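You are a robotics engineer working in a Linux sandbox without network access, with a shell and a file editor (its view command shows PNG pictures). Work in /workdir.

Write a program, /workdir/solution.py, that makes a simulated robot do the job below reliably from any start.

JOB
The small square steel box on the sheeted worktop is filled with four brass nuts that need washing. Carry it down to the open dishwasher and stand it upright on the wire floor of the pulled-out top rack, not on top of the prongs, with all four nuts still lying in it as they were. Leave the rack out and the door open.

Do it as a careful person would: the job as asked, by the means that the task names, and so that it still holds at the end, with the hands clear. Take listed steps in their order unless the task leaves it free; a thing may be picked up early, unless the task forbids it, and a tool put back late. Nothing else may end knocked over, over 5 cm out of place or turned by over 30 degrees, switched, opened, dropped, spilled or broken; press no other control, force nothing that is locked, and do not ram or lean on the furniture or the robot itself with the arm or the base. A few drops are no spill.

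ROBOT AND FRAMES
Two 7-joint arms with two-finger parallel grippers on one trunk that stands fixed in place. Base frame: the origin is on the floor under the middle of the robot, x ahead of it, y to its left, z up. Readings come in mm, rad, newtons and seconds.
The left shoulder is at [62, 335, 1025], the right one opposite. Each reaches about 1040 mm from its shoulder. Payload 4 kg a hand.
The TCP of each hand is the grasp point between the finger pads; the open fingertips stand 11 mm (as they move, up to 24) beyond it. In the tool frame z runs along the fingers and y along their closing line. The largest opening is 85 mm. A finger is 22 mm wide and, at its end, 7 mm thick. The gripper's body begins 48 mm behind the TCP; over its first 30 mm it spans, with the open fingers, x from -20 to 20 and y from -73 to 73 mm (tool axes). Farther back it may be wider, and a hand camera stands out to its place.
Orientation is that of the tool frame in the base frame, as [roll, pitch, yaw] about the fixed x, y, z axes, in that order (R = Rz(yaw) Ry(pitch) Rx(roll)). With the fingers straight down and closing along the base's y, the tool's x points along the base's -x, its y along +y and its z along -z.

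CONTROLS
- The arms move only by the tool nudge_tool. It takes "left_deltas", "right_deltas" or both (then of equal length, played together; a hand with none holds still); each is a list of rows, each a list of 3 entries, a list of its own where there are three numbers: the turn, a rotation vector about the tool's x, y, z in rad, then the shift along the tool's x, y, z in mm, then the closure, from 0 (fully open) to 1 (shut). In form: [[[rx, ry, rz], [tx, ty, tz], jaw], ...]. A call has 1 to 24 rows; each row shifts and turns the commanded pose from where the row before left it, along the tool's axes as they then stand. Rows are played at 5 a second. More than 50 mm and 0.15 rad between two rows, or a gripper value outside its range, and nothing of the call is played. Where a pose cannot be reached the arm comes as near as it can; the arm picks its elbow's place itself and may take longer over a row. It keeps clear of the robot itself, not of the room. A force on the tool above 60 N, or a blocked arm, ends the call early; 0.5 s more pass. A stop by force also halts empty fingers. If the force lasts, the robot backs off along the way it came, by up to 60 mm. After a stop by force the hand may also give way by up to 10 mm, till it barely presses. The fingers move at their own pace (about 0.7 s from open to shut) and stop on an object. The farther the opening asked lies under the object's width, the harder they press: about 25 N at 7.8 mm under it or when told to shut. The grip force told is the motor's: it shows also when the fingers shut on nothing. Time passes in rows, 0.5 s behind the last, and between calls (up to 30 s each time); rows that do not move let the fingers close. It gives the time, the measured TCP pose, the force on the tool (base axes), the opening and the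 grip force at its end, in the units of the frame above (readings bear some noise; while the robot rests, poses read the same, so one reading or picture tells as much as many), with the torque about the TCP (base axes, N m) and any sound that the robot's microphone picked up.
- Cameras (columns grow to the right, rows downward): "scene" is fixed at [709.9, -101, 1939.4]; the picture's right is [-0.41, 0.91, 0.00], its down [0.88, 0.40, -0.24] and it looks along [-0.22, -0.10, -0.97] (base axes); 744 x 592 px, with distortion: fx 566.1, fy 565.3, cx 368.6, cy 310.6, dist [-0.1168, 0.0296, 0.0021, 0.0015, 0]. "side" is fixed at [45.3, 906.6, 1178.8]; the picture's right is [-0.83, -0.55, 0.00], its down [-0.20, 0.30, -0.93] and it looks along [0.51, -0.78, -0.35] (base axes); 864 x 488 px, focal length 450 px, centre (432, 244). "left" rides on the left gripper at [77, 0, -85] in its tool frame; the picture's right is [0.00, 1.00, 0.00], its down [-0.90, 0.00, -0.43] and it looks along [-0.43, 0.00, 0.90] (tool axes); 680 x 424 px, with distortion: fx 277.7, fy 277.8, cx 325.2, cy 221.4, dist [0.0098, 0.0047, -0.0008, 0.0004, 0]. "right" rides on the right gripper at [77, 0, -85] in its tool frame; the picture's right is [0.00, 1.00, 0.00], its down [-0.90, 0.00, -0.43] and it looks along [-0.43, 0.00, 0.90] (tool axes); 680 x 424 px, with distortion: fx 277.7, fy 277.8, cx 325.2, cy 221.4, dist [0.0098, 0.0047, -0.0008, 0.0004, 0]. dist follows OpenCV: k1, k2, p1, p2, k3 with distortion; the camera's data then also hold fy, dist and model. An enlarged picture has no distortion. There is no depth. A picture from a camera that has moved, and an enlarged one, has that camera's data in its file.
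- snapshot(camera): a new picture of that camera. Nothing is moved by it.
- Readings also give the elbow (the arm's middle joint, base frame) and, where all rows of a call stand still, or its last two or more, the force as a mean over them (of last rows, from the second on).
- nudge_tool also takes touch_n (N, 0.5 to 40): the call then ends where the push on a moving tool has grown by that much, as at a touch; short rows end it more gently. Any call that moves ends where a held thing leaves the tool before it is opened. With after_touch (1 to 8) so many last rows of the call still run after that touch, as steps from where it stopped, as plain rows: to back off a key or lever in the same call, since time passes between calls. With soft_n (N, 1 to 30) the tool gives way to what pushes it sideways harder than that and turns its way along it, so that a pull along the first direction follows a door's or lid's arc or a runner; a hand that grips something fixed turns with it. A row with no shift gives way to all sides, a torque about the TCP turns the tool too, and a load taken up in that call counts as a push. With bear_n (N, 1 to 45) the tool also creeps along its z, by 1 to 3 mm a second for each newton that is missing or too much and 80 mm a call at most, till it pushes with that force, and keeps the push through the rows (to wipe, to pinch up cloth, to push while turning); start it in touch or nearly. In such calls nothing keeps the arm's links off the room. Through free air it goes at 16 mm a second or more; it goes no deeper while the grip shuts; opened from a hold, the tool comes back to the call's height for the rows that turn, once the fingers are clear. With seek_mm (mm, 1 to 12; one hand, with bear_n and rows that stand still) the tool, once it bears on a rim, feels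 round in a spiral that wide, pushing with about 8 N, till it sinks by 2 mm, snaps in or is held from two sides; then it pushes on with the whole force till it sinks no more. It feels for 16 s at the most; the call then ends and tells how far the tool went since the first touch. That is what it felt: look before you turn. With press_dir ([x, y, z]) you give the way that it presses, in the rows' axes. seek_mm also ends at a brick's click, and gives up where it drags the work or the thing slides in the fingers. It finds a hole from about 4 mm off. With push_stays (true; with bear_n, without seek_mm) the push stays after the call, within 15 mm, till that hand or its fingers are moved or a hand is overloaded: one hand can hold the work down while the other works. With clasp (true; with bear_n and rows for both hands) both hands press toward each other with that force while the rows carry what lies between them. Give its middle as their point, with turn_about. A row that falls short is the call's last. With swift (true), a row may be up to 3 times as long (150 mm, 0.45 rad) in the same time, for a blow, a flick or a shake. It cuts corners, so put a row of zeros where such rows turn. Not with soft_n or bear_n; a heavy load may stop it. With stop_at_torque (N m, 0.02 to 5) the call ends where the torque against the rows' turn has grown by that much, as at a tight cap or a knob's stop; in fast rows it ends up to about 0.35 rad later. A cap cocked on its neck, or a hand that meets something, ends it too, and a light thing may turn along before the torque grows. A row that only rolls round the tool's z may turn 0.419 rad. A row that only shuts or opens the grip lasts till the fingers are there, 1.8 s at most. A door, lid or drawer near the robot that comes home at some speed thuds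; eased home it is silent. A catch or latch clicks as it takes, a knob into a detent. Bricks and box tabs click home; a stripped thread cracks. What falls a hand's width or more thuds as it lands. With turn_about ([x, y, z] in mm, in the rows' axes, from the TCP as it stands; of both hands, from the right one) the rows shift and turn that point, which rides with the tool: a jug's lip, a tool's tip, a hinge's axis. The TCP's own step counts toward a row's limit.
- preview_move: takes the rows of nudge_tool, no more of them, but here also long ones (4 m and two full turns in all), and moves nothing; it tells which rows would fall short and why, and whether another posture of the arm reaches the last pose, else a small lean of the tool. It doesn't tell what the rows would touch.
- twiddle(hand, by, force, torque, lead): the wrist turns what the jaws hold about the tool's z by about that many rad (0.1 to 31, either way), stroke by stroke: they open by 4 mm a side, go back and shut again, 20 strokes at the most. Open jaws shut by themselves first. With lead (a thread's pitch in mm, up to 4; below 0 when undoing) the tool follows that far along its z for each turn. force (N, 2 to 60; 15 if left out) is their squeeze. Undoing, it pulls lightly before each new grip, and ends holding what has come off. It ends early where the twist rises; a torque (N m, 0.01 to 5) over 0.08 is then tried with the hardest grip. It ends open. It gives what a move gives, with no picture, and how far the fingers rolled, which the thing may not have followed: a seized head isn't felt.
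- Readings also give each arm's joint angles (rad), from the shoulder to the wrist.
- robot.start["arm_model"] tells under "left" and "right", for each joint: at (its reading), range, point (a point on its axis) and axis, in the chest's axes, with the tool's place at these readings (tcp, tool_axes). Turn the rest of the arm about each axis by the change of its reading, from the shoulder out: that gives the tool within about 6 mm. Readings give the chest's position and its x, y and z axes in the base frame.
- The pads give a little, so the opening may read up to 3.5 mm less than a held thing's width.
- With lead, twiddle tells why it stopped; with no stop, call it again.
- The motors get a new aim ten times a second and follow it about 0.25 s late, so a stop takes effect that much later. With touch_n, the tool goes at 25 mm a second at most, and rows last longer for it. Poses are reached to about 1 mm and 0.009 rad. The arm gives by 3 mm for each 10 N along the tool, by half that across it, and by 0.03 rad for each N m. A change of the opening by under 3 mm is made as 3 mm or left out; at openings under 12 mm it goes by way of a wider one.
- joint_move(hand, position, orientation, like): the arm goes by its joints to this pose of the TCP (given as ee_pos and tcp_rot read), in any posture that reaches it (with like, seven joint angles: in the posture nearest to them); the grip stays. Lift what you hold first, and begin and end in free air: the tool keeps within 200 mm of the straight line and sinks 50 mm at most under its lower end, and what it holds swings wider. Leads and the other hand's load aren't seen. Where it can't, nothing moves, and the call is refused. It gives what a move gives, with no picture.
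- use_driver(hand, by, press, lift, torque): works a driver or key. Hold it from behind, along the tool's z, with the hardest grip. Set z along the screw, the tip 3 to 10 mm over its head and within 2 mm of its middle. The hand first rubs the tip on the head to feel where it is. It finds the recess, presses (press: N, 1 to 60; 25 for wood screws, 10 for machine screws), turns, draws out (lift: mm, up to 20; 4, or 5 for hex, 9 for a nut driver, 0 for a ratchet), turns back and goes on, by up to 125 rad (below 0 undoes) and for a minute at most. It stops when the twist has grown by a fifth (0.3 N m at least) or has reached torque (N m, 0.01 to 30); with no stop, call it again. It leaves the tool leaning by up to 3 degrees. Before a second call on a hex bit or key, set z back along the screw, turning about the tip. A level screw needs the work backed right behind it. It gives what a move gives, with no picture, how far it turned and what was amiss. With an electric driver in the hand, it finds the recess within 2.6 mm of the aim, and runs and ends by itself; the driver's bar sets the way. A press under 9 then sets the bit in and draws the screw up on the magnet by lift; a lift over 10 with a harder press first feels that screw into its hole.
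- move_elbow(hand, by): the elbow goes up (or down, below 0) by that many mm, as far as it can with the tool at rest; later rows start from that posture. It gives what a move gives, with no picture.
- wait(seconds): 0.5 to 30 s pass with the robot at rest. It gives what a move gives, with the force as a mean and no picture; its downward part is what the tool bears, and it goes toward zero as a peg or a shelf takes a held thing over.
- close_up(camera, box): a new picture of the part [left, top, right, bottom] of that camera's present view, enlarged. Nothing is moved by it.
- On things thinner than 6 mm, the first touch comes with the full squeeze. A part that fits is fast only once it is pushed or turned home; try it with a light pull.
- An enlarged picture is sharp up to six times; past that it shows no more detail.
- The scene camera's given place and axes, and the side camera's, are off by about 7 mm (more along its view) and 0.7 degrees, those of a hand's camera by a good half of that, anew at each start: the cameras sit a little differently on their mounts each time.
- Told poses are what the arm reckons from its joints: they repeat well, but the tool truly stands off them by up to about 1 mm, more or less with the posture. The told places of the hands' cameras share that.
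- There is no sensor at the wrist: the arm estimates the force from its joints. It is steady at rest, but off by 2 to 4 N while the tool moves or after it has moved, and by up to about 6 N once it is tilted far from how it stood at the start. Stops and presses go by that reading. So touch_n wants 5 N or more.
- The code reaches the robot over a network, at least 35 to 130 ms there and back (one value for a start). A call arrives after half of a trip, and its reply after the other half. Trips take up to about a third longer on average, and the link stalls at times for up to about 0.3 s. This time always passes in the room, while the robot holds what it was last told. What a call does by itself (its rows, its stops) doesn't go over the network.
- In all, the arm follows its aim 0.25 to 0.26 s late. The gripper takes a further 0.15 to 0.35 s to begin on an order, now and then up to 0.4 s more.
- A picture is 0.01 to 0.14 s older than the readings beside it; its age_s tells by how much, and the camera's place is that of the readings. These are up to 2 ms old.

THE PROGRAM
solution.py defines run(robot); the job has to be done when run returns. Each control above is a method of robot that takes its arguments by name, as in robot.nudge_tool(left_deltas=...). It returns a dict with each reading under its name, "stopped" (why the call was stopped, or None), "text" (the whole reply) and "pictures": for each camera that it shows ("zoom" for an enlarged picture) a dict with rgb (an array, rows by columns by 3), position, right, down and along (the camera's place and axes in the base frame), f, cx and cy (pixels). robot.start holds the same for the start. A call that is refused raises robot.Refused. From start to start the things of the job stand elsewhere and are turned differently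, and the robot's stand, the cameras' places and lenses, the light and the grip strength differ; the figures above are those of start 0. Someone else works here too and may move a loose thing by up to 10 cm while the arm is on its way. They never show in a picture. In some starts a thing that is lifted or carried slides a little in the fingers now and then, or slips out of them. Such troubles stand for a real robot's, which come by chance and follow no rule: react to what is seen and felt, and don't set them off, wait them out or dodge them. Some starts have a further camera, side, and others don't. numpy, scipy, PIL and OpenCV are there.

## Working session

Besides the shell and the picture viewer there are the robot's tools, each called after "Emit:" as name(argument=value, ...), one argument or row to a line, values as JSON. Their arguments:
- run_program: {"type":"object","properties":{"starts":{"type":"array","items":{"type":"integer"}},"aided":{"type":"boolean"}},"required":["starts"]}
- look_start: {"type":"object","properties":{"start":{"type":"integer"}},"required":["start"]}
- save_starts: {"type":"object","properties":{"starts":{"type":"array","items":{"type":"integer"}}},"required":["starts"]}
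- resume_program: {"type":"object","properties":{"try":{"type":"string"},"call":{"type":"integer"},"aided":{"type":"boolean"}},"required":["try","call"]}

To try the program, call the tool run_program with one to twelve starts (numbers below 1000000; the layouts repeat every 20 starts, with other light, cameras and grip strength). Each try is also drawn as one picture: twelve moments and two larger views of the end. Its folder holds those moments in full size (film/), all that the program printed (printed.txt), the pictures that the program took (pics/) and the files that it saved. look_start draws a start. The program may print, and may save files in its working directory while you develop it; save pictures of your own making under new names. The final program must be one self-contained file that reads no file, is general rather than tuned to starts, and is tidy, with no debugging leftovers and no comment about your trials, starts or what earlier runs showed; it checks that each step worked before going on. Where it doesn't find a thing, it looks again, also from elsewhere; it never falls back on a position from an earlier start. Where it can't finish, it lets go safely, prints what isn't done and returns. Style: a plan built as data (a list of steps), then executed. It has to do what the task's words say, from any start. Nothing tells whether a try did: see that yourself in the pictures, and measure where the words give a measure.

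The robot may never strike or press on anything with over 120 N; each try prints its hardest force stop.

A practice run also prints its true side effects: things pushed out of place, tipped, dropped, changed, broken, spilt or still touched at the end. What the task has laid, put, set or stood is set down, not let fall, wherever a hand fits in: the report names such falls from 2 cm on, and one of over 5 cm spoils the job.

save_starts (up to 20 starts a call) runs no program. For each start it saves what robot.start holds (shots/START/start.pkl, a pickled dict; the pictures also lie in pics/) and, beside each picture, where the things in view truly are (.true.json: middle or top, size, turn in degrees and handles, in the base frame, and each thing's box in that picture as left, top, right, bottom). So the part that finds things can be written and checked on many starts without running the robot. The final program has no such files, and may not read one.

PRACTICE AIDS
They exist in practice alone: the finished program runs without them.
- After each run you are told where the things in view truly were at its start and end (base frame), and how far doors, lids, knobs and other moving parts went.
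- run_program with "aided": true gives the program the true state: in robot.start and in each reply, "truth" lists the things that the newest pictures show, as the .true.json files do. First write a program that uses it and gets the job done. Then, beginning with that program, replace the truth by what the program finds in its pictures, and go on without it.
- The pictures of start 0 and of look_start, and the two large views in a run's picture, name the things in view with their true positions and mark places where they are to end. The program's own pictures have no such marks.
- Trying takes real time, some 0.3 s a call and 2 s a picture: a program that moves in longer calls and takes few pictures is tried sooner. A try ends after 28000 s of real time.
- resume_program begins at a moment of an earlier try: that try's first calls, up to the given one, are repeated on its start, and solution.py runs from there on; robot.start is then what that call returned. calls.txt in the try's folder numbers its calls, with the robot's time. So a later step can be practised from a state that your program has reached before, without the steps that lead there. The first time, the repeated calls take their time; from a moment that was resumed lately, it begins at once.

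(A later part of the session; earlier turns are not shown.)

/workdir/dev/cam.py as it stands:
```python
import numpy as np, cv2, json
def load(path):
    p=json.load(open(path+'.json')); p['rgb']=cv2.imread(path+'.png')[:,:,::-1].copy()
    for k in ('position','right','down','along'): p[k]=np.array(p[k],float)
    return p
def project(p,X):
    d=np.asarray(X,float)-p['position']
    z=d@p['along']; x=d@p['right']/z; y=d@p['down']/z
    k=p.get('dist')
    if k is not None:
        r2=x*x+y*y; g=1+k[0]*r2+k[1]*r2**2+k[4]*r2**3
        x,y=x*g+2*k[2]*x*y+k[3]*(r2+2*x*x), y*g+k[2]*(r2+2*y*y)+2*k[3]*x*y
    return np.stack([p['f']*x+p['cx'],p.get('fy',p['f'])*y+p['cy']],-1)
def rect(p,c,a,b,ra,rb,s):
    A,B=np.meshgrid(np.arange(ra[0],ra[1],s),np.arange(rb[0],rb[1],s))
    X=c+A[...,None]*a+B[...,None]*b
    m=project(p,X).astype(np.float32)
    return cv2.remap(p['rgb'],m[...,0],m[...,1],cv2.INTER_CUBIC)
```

Emit:
run_program(
  starts=[112,113,114,115,116,117,118,119,70123,314166,500008,987665],
)

```text
start 112: the program ran to its end; ended at 66 s after 31 calls; force stops 0; side effects: none; picture: runs/020_start112/film.png
truly, at the start (base frame, mm): steel back box middle [602.0, -220.0, 929.0], turned -45.0 degrees; top dishwasher rack floor top [591.0, 236.0, 485.0], turned -135.0 degrees; dehumidifier fan dial middle [375.0, -615.0, 811.0], turned to 0.0 degrees (shut 0.0, open 90.0); dehumidifier power switch middle [439.0, -538.0, 803.0], turned to -12.0 degrees (shut -12.0, open 12.0)
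truly, at the end (base frame, mm): steel back box middle [408.0, 192.0, 502.0], turned 45.0 degrees; top dishwasher rack floor top [591.0, 236.0, 485.0], turned -135.0 degrees
truly, parts that move: dehumidifier fan dial turns from 0 (shut) to 90 (open) degrees: 0 at the start, 0 to 0 on the way, 0 at the end; dehumidifier power switch turns from -12 (shut) to 12 (open) degrees: -12 at the start, -12 to -12 on the way, -12 at the end; top dishwasher rack slides from 0 (shut) to 410 (open) mm: 410 at the start, 410 to 410 on the way, 410 at the end; paint tin handle turns from -100 (shut) to 100 (open) degrees: -0 at the start, -0 to -0 on the way, -0 at the end; dishwasher door turns from 0 (shut) to 88 (open) degrees: 88 at the start, 88 to 88 on the way, 88 at the end
Done: the box stands on the rack's floor with all its nuts lying in it.

start 113: the program ran to its end; ended at 81 s after 31 calls; force stops 0; side effects: none; picture: runs/020_start113/film.png
truly, at the start (base frame, mm): steel back box middle [562.0, -251.0, 929.0], turned -45.0 degrees; top dishwasher rack floor top [556.0, 201.0, 485.0], turned -135.0 degrees; brass cap nut middle [542.0, -251.0, 923.0], turned -45.0 degrees; brass cap nut middle [562.0, -231.0, 923.0], turned -45.0 degrees; brass cap nut middle [562.0, -271.0, 923.0], turned -45.0 degrees; brass cap nut middle [582.0, -251.0, 923.0], turned -45.0 degrees; paint tin handle middle [806.0, -120.0, 1081.0], turned to -0.0 degrees (shut -100.0, open 100.0); paint tin middle [806.0, -120.0, 984.0], turned -37.0 degrees
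truly, at the end (base frame, mm): steel back box middle [372.0, 155.0, 502.0], turned 45.0 degrees; top dishwasher rack floor top [556.0, 201.0, 485.0], turned -135.0 degrees
truly, parts that move: paint tin handle turns from -100 (shut) to 100 (open) degrees: -0 at the start, -0 to -0 on the way, -0 at the end; top dishwasher rack slides from 0 (shut) to 410 (open) mm: 410 at the start, 410 to 410 on the way, 410 at the end; dehumidifier power switch turns from -12 (shut) to 12 (open) degrees: -12 at the start, -12 to -12 on the way, -12 at the end; dishwasher door turns from 0 (shut) to 88 (open) degrees: 88 at the start, 88 to 88 on the way, 88 at the end
Done: the box stands on the rack's floor with all its nuts lying in it.

start 114: the program ran to its end; ended at 81 s after 31 calls; force stops 0; side effects: none; picture: runs/020_start114/film.png
truly, at the start (base frame, mm): steel back box middle [588.0, -277.0, 929.0], turned -45.0 degrees; top dishwasher rack floor top [591.0, 165.0, 485.0], turned -135.0 degrees; brass cap nut middle [569.0, -277.0, 923.0], turned -45.0 degrees; brass cap nut middle [588.0, -257.0, 923.0], turned -45.0 degrees; brass cap nut middle [588.0, -297.0, 923.0], turned -45.0 degrees; brass cap nut middle [608.0, -277.0, 923.0], turned -45.0 degrees; paint tin handle middle [832.0, -146.0, 1081.0], turned to -0.0 degrees (shut -100.0, open 100.0)
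truly, at the end (base frame, mm): steel back box middle [408.0, 120.0, 502.0], turned 45.0 degrees; top dishwasher rack floor top [591.0, 165.0, 485.0], turned -135.0 degrees
truly, parts that move: paint tin handle turns from -100 (shut) to 100 (open) degrees: -0 at the start, -0 to -0 on the way, -0 at the end; top dishwasher rack slides from 0 (shut) to 410 (open) mm: 410 at the start, 410 to 410 on the way, 410 at the end; dehumidifier power switch turns from -12 (shut) to 12 (open) degrees: -12 at the start, -12 to -12 on the way, -12 at the end; dishwasher door turns from 0 (shut) to 88 (open) degrees: 88 at the start, 88 to 88 on the way, 88 at the end
Done: the box stands on the rack's floor with all its nuts lying in it.

start 115: the program ran to its end; ended at 68 s after 31 calls; force stops 0; side effects: none; picture: runs/020_start115/film.png
truly, at the start (base frame, mm): steel back box middle [632.0, -250.0, 929.0], turned -45.0 degrees; top dishwasher rack floor top [591.0, 236.0, 485.0], turned -135.0 degrees; dehumidifier fan dial middle [375.0, -615.0, 811.0], turned to 0.0 degrees (shut 0.0, open 90.0); dehumidifier power switch middle [439.0, -538.0, 803.0], turned to -12.0 degrees (shut -12.0, open 12.0)
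truly, at the end (base frame, mm): steel back box middle [407.0, 190.0, 502.0], turned 45.0 degrees; top dishwasher rack floor top [591.0, 236.0, 485.0], turned -135.0 degrees
truly, parts that move: dehumidifier fan dial turns from 0 (shut) to 90 (open) degrees: 0 at the start, 0 to 0 on the way, 0 at the end; dehumidifier power switch turns from -12 (shut) to 12 (open) degrees: -12 at the start, -12 to -12 on the way, -12 at the end; top dishwasher rack slides from 0 (shut) to 410 (open) mm: 410 at the start, 410 to 410 on the way, 410 at the end; paint tin handle turns from -100 (shut) to 100 (open) degrees: -0 at the start, -0 to -0 on the way, -0 at the end; dishwasher door turns from 0 (shut) to 88 (open) degrees: 88 at the start, 88 to 88 on the way, 88 at the end
Done: the box stands on the rack's floor with all its nuts lying in it.

start 116: the program ran to its end; ended at 112 s after 54 calls; force stops 0; side effects: none; picture: runs/020_start116/film.png
truly, at the start (base frame, mm): steel back box middle [533.0, -222.0, 929.0], turned -45.0 degrees; top dishwasher rack floor top [520.0, 236.0, 485.0], turned -135.0 degrees; brass cap nut middle [513.0, -222.0, 923.0], turned -45.0 degrees; brass cap nut middle [533.0, -202.0, 923.0], turned -45.0 degrees; brass cap nut middle [533.0, -242.0, 923.0], turned -45.0 degrees; brass cap nut middle [553.0, -222.0, 923.0], turned -45.0 degrees; paint tin handle middle [777.0, -91.0, 1081.0], turned to -0.0 degrees (shut -100.0, open 100.0); paint tin middle [777.0, -91.0, 984.0], turned -37.0 degrees
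truly, at the end (base frame, mm): steel back box middle [336.0, 192.0, 502.0], turned 45.0 degrees; top dishwasher rack floor top [520.0, 236.0, 485.0], turned -135.0 degrees
truly, parts that move: paint tin handle turns from -100 (shut) to 100 (open) degrees: -0 at the start, -0 to -0 on the way, -0 at the end; top dishwasher rack slides from 0 (shut) to 410 (open) mm: 410 at the start, 410 to 410 on the way, 410 at the end; dehumidifier power switch turns from -12 (shut) to 12 (open) degrees: -12 at the start, -12 to -12 on the way, -12 at the end; dishwasher door turns from 0 (shut) to 88 (open) degrees: 88 at the start, 88 to 88 on the way, 88 at the end
Setback in the step to carry the box toward the worktop's edge: the box slipped out of the fingers.
Setback in the step to lift the box: the box slipped out of the fingers.
Done: the box stands on the rack's floor with all its nuts lying in it.

start 117: the program ran to its end; ended at 80 s after 31 calls; force stops 0; side effects: none; picture: runs/020_start117/film.png
truly, at the start (base frame, mm): steel back box middle [625.0, -243.0, 929.0], turned -45.0 degrees; top dishwasher rack floor top [626.0, 201.0, 485.0], turned -135.0 degrees; brass cap nut middle [605.0, -243.0, 923.0], turned -45.0 degrees; brass cap nut middle [625.0, -223.0, 923.0], turned -45.0 degrees; brass cap nut middle [625.0, -263.0, 923.0], turned -45.0 degrees; brass cap nut middle [645.0, -243.0, 923.0], turned -45.0 degrees
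truly, at the end (base frame, mm): steel back box middle [442.0, 156.0, 502.0], turned 45.0 degrees; top dishwasher rack floor top [626.0, 201.0, 485.0], turned -135.0 degrees
truly, parts that move: top dishwasher rack slides from 0 (shut) to 410 (open) mm: 410 at the start, 410 to 410 on the way, 410 at the end; paint tin handle turns from -100 (shut) to 100 (open) degrees: -0 at the start, -0 to -0 on the way, -0 at the end; dehumidifier power switch turns from -12 (shut) to 12 (open) degrees: -12 at the start, -12 to -12 on the way, -12 at the end; dishwasher door turns from 0 (shut) to 88 (open) degrees: 88 at the start, 88 to 88 on the way, 88 at the end
Done: the box stands on the rack's floor with all its nuts lying in it.

start 118: the program ran to its end; ended at 67 s after 31 calls; force stops 0; side effects: none; picture: runs/020_start118/film.png
truly, at the start (base frame, mm): steel back box middle [643.0, -190.0, 929.0], turned -45.0 degrees; top dishwasher rack floor top [626.0, 272.0, 485.0], turned -135.0 degrees; dehumidifier fan dial middle [410.0, -580.0, 811.0], turned to 0.0 degrees (shut 0.0, open 90.0); dehumidifier power switch middle [474.0, -502.0, 803.0], turned to -12.0 degrees (shut -12.0, open 12.0)
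truly, at the end (base frame, mm): steel back box middle [444.0, 225.0, 502.0], turned 44.0 degrees; top dishwasher rack floor top [627.0, 272.0, 485.0], turned -135.0 degrees
truly, parts that move: dehumidifier fan dial turns from 0 (shut) to 90 (open) degrees: 0 at the start, 0 to 0 on the way, 0 at the end; dehumidifier power switch turns from -12 (shut) to 12 (open) degrees: -12 at the start, -12 to -12 on the way, -12 at the end; top dishwasher rack slides from 0 (shut) to 410 (open) mm: 410 at the start, 410 to 410 on the way, 410 at the end; paint tin handle turns from -100 (shut) to 100 (open) degrees: -0 at the start, -0 to -0 on the way, -0 at the end; dishwasher door turns from 0 (shut) to 88 (open) degrees: 88 at the start, 88 to 88 on the way, 88 at the end
Done: the box stands on the rack's floor with all its nuts lying in it.

start 119: the program ran to its end; ended at 69 s after 31 calls; force stops 0; side effects: none; picture: runs/020_start119/film.png
truly, at the start (base frame, mm): steel back box middle [683.0, -230.0, 929.0], turned -45.0 degrees; top dishwasher rack floor top [662.0, 236.0, 485.0], turned -135.0 degrees; dehumidifier fan dial middle [446.0, -615.0, 811.0], turned to 0.0 degrees (shut 0.0, open 90.0); dehumidifier power switch middle [510.0, -538.0, 803.0], turned to -12.0 degrees (shut -12.0, open 12.0)
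truly, at the end (base frame, mm): steel back box middle [479.0, 192.0, 502.0], turned 45.0 degrees; top dishwasher rack floor top [662.0, 236.0, 485.0], turned -135.0 degrees
truly, parts that move: dehumidifier fan dial turns from 0 (shut) to 90 (open) degrees: 0 at the start, 0 to 0 on the way, 0 at the end; dehumidifier power switch turns from -12 (shut) to 12 (open) degrees: -12 at the start, -12 to -12 on the way, -12 at the end; top dishwasher rack slides from 0 (shut) to 410 (open) mm: 410 at the start, 410 to 410 on the way, 410 at the end; paint tin handle turns from -100 (shut) to 100 (open) degrees: -0 at the start, -0 to -0 on the way, -0 at the end; dishwasher door turns from 0 (shut) to 88 (open) degrees: 88 at the start, 88 to 88 on the way, 88 at the end
Done: the box stands on the rack's floor with all its nuts lying in it.

start 70123: the program ran to its end; ended at 85 s after 43 calls; force stops 0; side effects: none; picture: runs/020_start70123/film.png
truly, at the start (base frame, mm): steel back box middle [665.0, -212.0, 929.0], turned -45.0 degrees; top dishwasher rack floor top [626.0, 272.0, 485.0], turned -135.0 degrees; dehumidifier fan dial middle [410.0, -580.0, 811.0], turned to 0.0 degrees (shut 0.0, open 90.0); dehumidifier power switch middle [474.0, -502.0, 803.0], turned to -12.0 degrees (shut -12.0, open 12.0)
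truly, at the end (base frame, mm): steel back box middle [443.0, 226.0, 502.0], turned 45.0 degrees; top dishwasher rack floor top [626.0, 272.0, 485.0], turned -135.0 degrees
truly, parts that move: dehumidifier fan dial turns from 0 (shut) to 90 (open) degrees: 0 at the start, 0 to 0 on the way, 0 at the end; dehumidifier power switch turns from -12 (shut) to 12 (open) degrees: -12 at the start, -12 to -12 on the way, -12 at the end; top dishwasher rack slides from 0 (shut) to 410 (open) mm: 410 at the start, 410 to 410 on the way, 410 at the end; paint tin handle turns from -100 (shut) to 100 (open) degrees: -0 at the start, -0 to -0 on the way, -0 at the end; dishwasher door turns from 0 (shut) to 88 (open) degrees: 88 at the start, 88 to 88 on the way, 88 at the end
Setback in the step to carry the box toward the worktop's edge: the box slipped out of the fingers.
Done: the box stands on the rack's floor with all its nuts lying in it.

start 314166: the program ran to its end; ended at 82 s after 31 calls; force stops 0; side effects: none; picture: runs/020_start314166/film.png
truly, at the start (base frame, mm): steel back box middle [595.0, -284.0, 929.0], turned -45.0 degrees; top dishwasher rack floor top [591.0, 166.0, 485.0], turned -135.0 degrees; brass cap nut middle [576.0, -284.0, 923.0], turned -45.0 degrees; brass cap nut middle [595.0, -264.0, 923.0], turned -45.0 degrees; brass cap nut middle [596.0, -304.0, 923.0], turned -45.0 degrees; brass cap nut middle [615.0, -284.0, 923.0], turned -45.0 degrees; paint tin handle middle [839.0, -153.0, 1081.0], turned to -0.0 degrees (shut -100.0, open 100.0)
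truly, at the end (base frame, mm): steel back box middle [407.0, 120.0, 502.0], turned 45.0 degrees; top dishwasher rack floor top [591.0, 166.0, 485.0], turned -135.0 degrees
truly, parts that move: paint tin handle turns from -100 (shut) to 100 (open) degrees: -0 at the start, -0 to -0 on the way, -0 at the end; top dishwasher rack slides from 0 (shut) to 410 (open) mm: 410 at the start, 410 to 410 on the way, 410 at the end; dehumidifier power switch turns from -12 (shut) to 12 (open) degrees: -12 at the start, -12 to -12 on the way, -12 at the end; dishwasher door turns from 0 (shut) to 88 (open) degrees: 88 at the start, 88 to 88 on the way, 88 at the end
Done: the box stands on the rack's floor with all its nuts lying in it.

start 500008: the program ran to its end; ended at 69 s after 31 calls; force stops 0; side effects: none; picture: runs/020_start500008/film.png
truly, at the start (base frame, mm): steel back box middle [574.0, -262.0, 929.0], turned -45.0 degrees; top dishwasher rack floor top [556.0, 201.0, 485.0], turned -135.0 degrees; dehumidifier fan dial middle [340.0, -650.0, 811.0], turned to 0.0 degrees (shut 0.0, open 90.0); dehumidifier power switch middle [404.0, -573.0, 803.0], turned to -12.0 degrees (shut -12.0, open 12.0)
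truly, at the end (base frame, mm): steel back box middle [371.0, 155.0, 502.0], turned 45.0 degrees; top dishwasher rack floor top [556.0, 201.0, 485.0], turned -135.0 degrees
truly, parts that move: dehumidifier fan dial turns from 0 (shut) to 90 (open) degrees: 0 at the start, 0 to 0 on the way, 0 at the end; dehumidifier power switch turns from -12 (shut) to 12 (open) degrees: -12 at the start, -12 to -12 on the way, -12 at the end; top dishwasher rack slides from 0 (shut) to 410 (open) mm: 410 at the start, 410 to 410 on the way, 410 at the end; paint tin handle turns from -100 (shut) to 100 (open) degrees: -0 at the start, -0 to -0 on the way, -0 at the end; dishwasher door turns from 0 (shut) to 88 (open) degrees: 88 at the start, 88 to 88 on the way, 88 at the end
Done: the box stands on the rack's floor with all its nuts lying in it.

start 987665: the program ran to its end; ended at 65 s after 31 calls; force stops 0; side effects: none; picture: runs/020_start987665/film.png
truly, at the start (base frame, mm): steel back box middle [594.0, -212.0, 929.0], turned -45.0 degrees; top dishwasher rack floor top [591.0, 236.0, 485.0], turned -135.0 degrees; dehumidifier fan dial middle [375.0, -615.0, 811.0], turned to 0.0 degrees (shut 0.0, open 90.0); dehumidifier power switch middle [439.0, -538.0, 803.0], turned to -12.0 degrees (shut -12.0, open 12.0)
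truly, at the end (base frame, mm): steel back box middle [407.0, 192.0, 502.0], turned 45.0 degrees; top dishwasher rack floor top [591.0, 236.0, 485.0], turned -135.0 degrees
truly, parts that move: dehumidifier fan dial turns from 0 (shut) to 90 (open) degrees: 0 at the start, 0 to 0 on the way, 0 at the end; dehumidifier power switch turns from -12 (shut) to 12 (open) degrees: -12 at the start, -12 to -12 on the way, -12 at the end; top dishwasher rack slides from 0 (shut) to 410 (open) mm: 410 at the start, 410 to 410 on the way, 410 at the end; paint tin handle turns from -100 (shut) to 100 (open) degrees: -0 at the start, -0 to -0 on the way, -0 at the end; dishwasher door turns from 0 (shut) to 88 (open) degrees: 88 at the start, 88 to 88 on the way, 88 at the end
Done: the box stands on the rack's floor with all its nuts lying in it.
```

```bash
cd /workdir && python dev/ends.py '0[12][90]_start[1-9]??*'; md5sum solution.py runs/020_start112/solution.py; cat dev/ends.py
```

```text
44e6589ae16011a417b39a634af5e276  solution.py
44e6589ae16011a417b39a634af5e276  runs/020_start112/solution.py
import sys,glob; sys.path.insert(0,'dev')
from cam import load; from mont import *
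ims=[]
for d in sorted(g for a in sys.argv[1:] for g in glob.glob(f'runs/{a}')):
    f=sorted(glob.glob(d+'/pics/*_right.png'))[-1]
    ims.append(lab(cv2.resize(load(f[:-4])['rgb'][90:290,210:450],None,fx=1.3,fy=1.3,interpolation=cv2.INTER_CUBIC),d[5:]))
mont(ims,6,'pics/m.png')
```

View /workdir/pics/m.png

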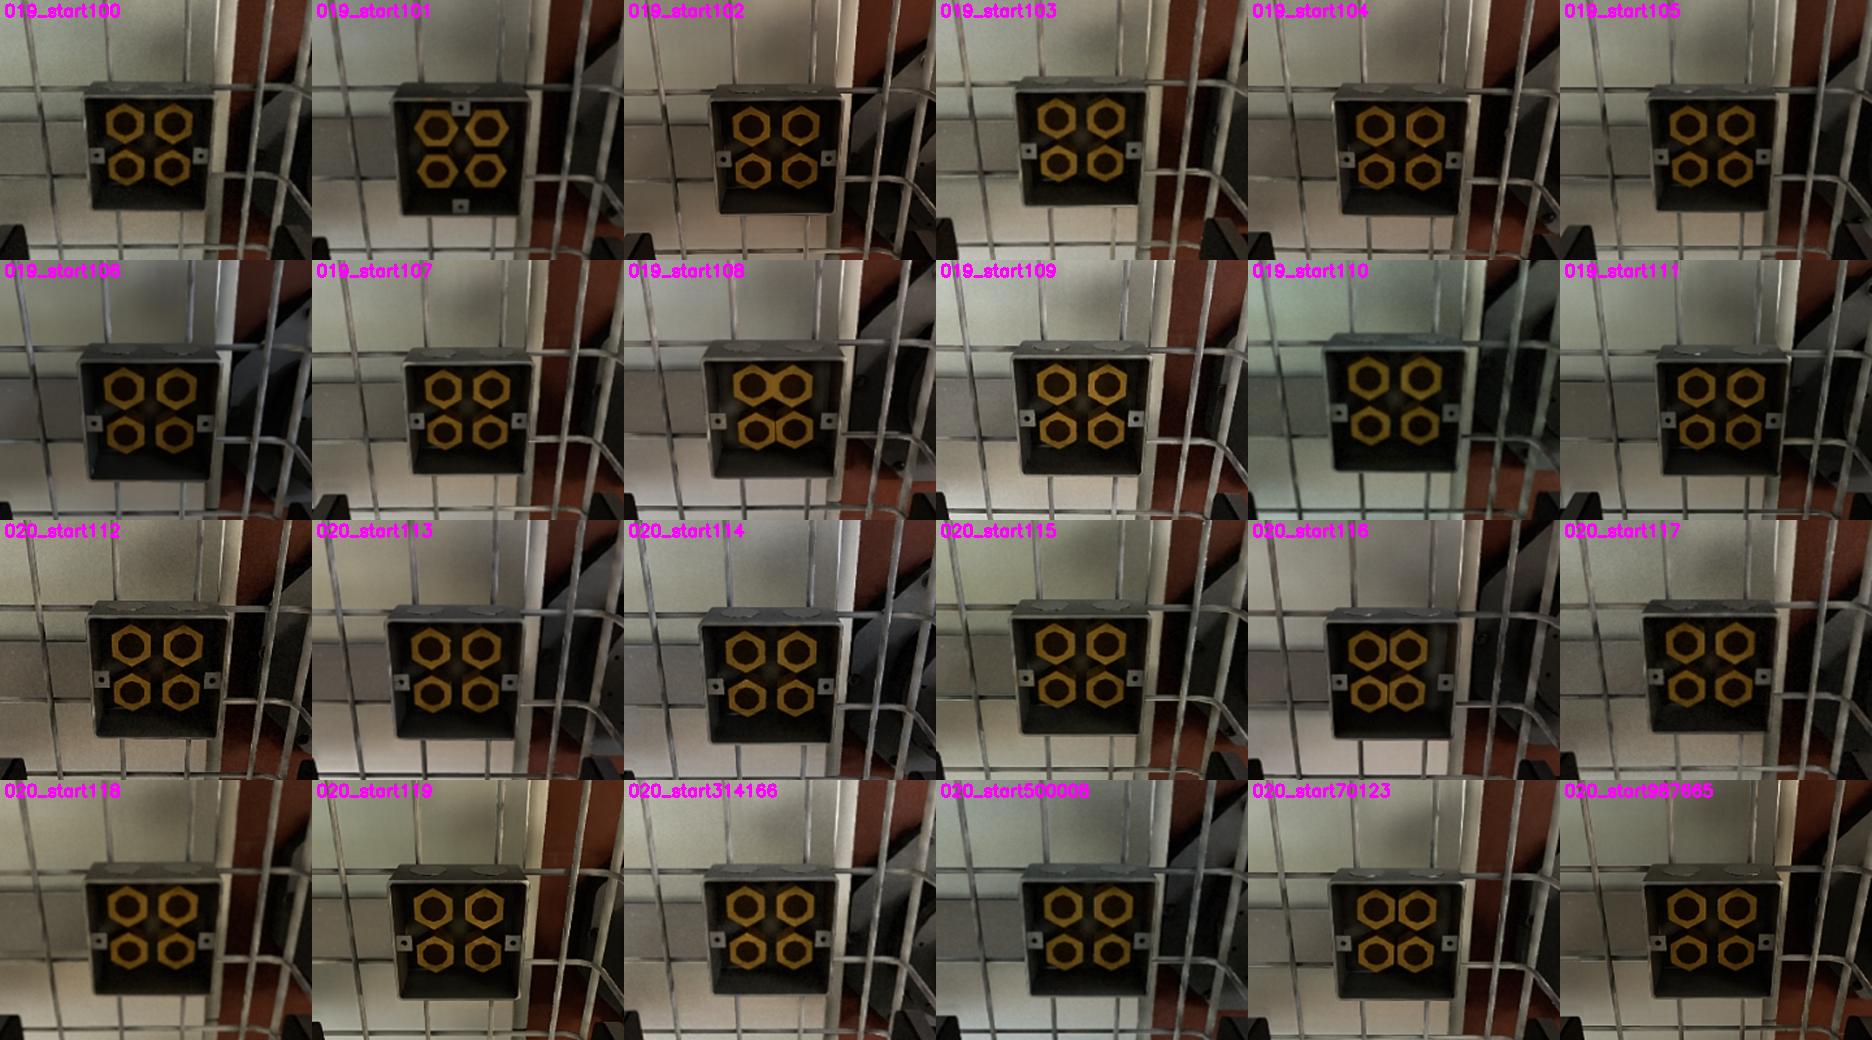

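View /workdir/runs/020_start116/film.png

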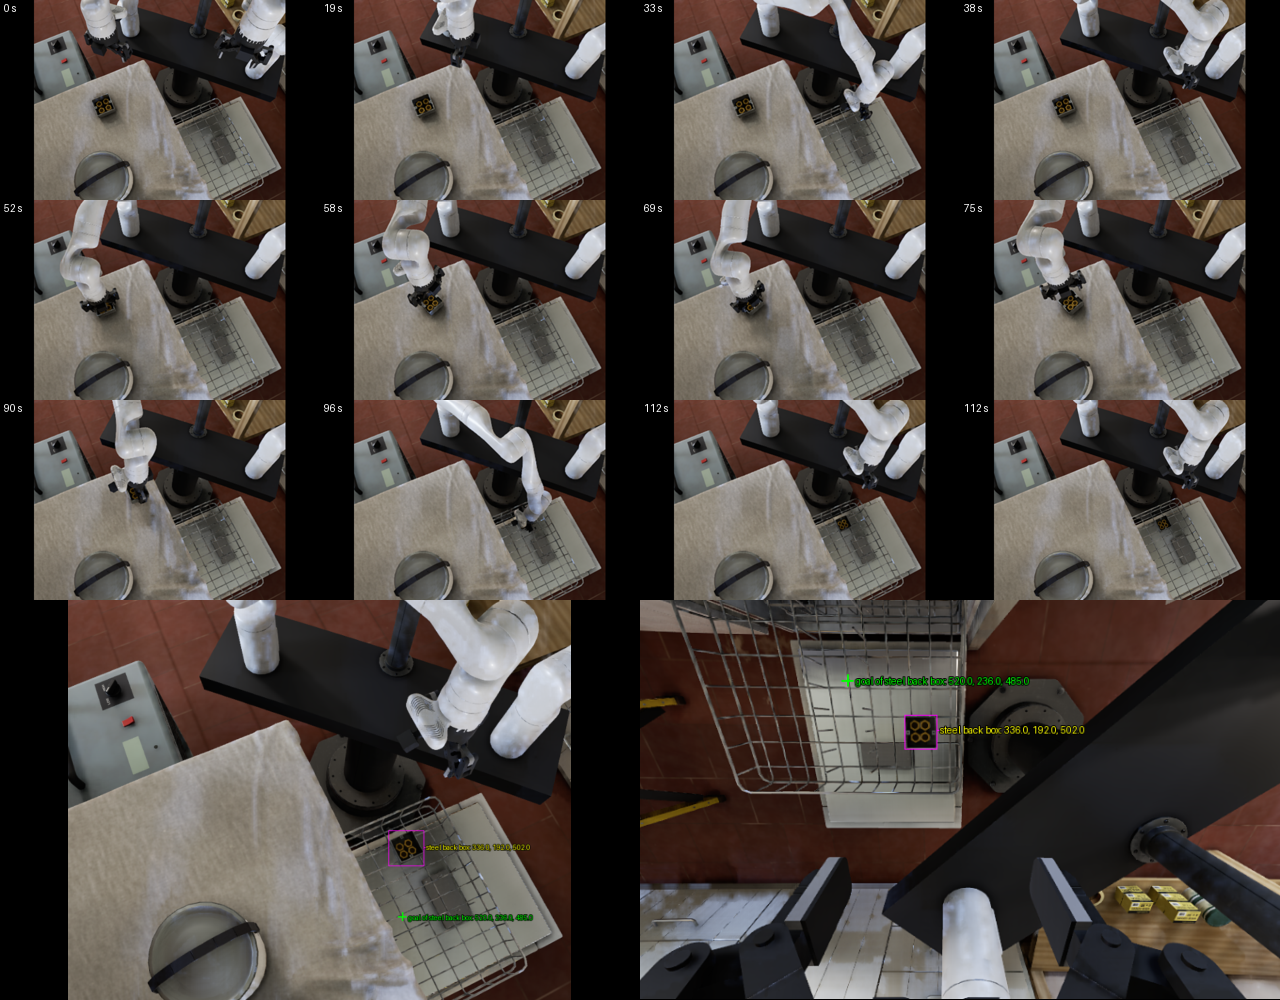

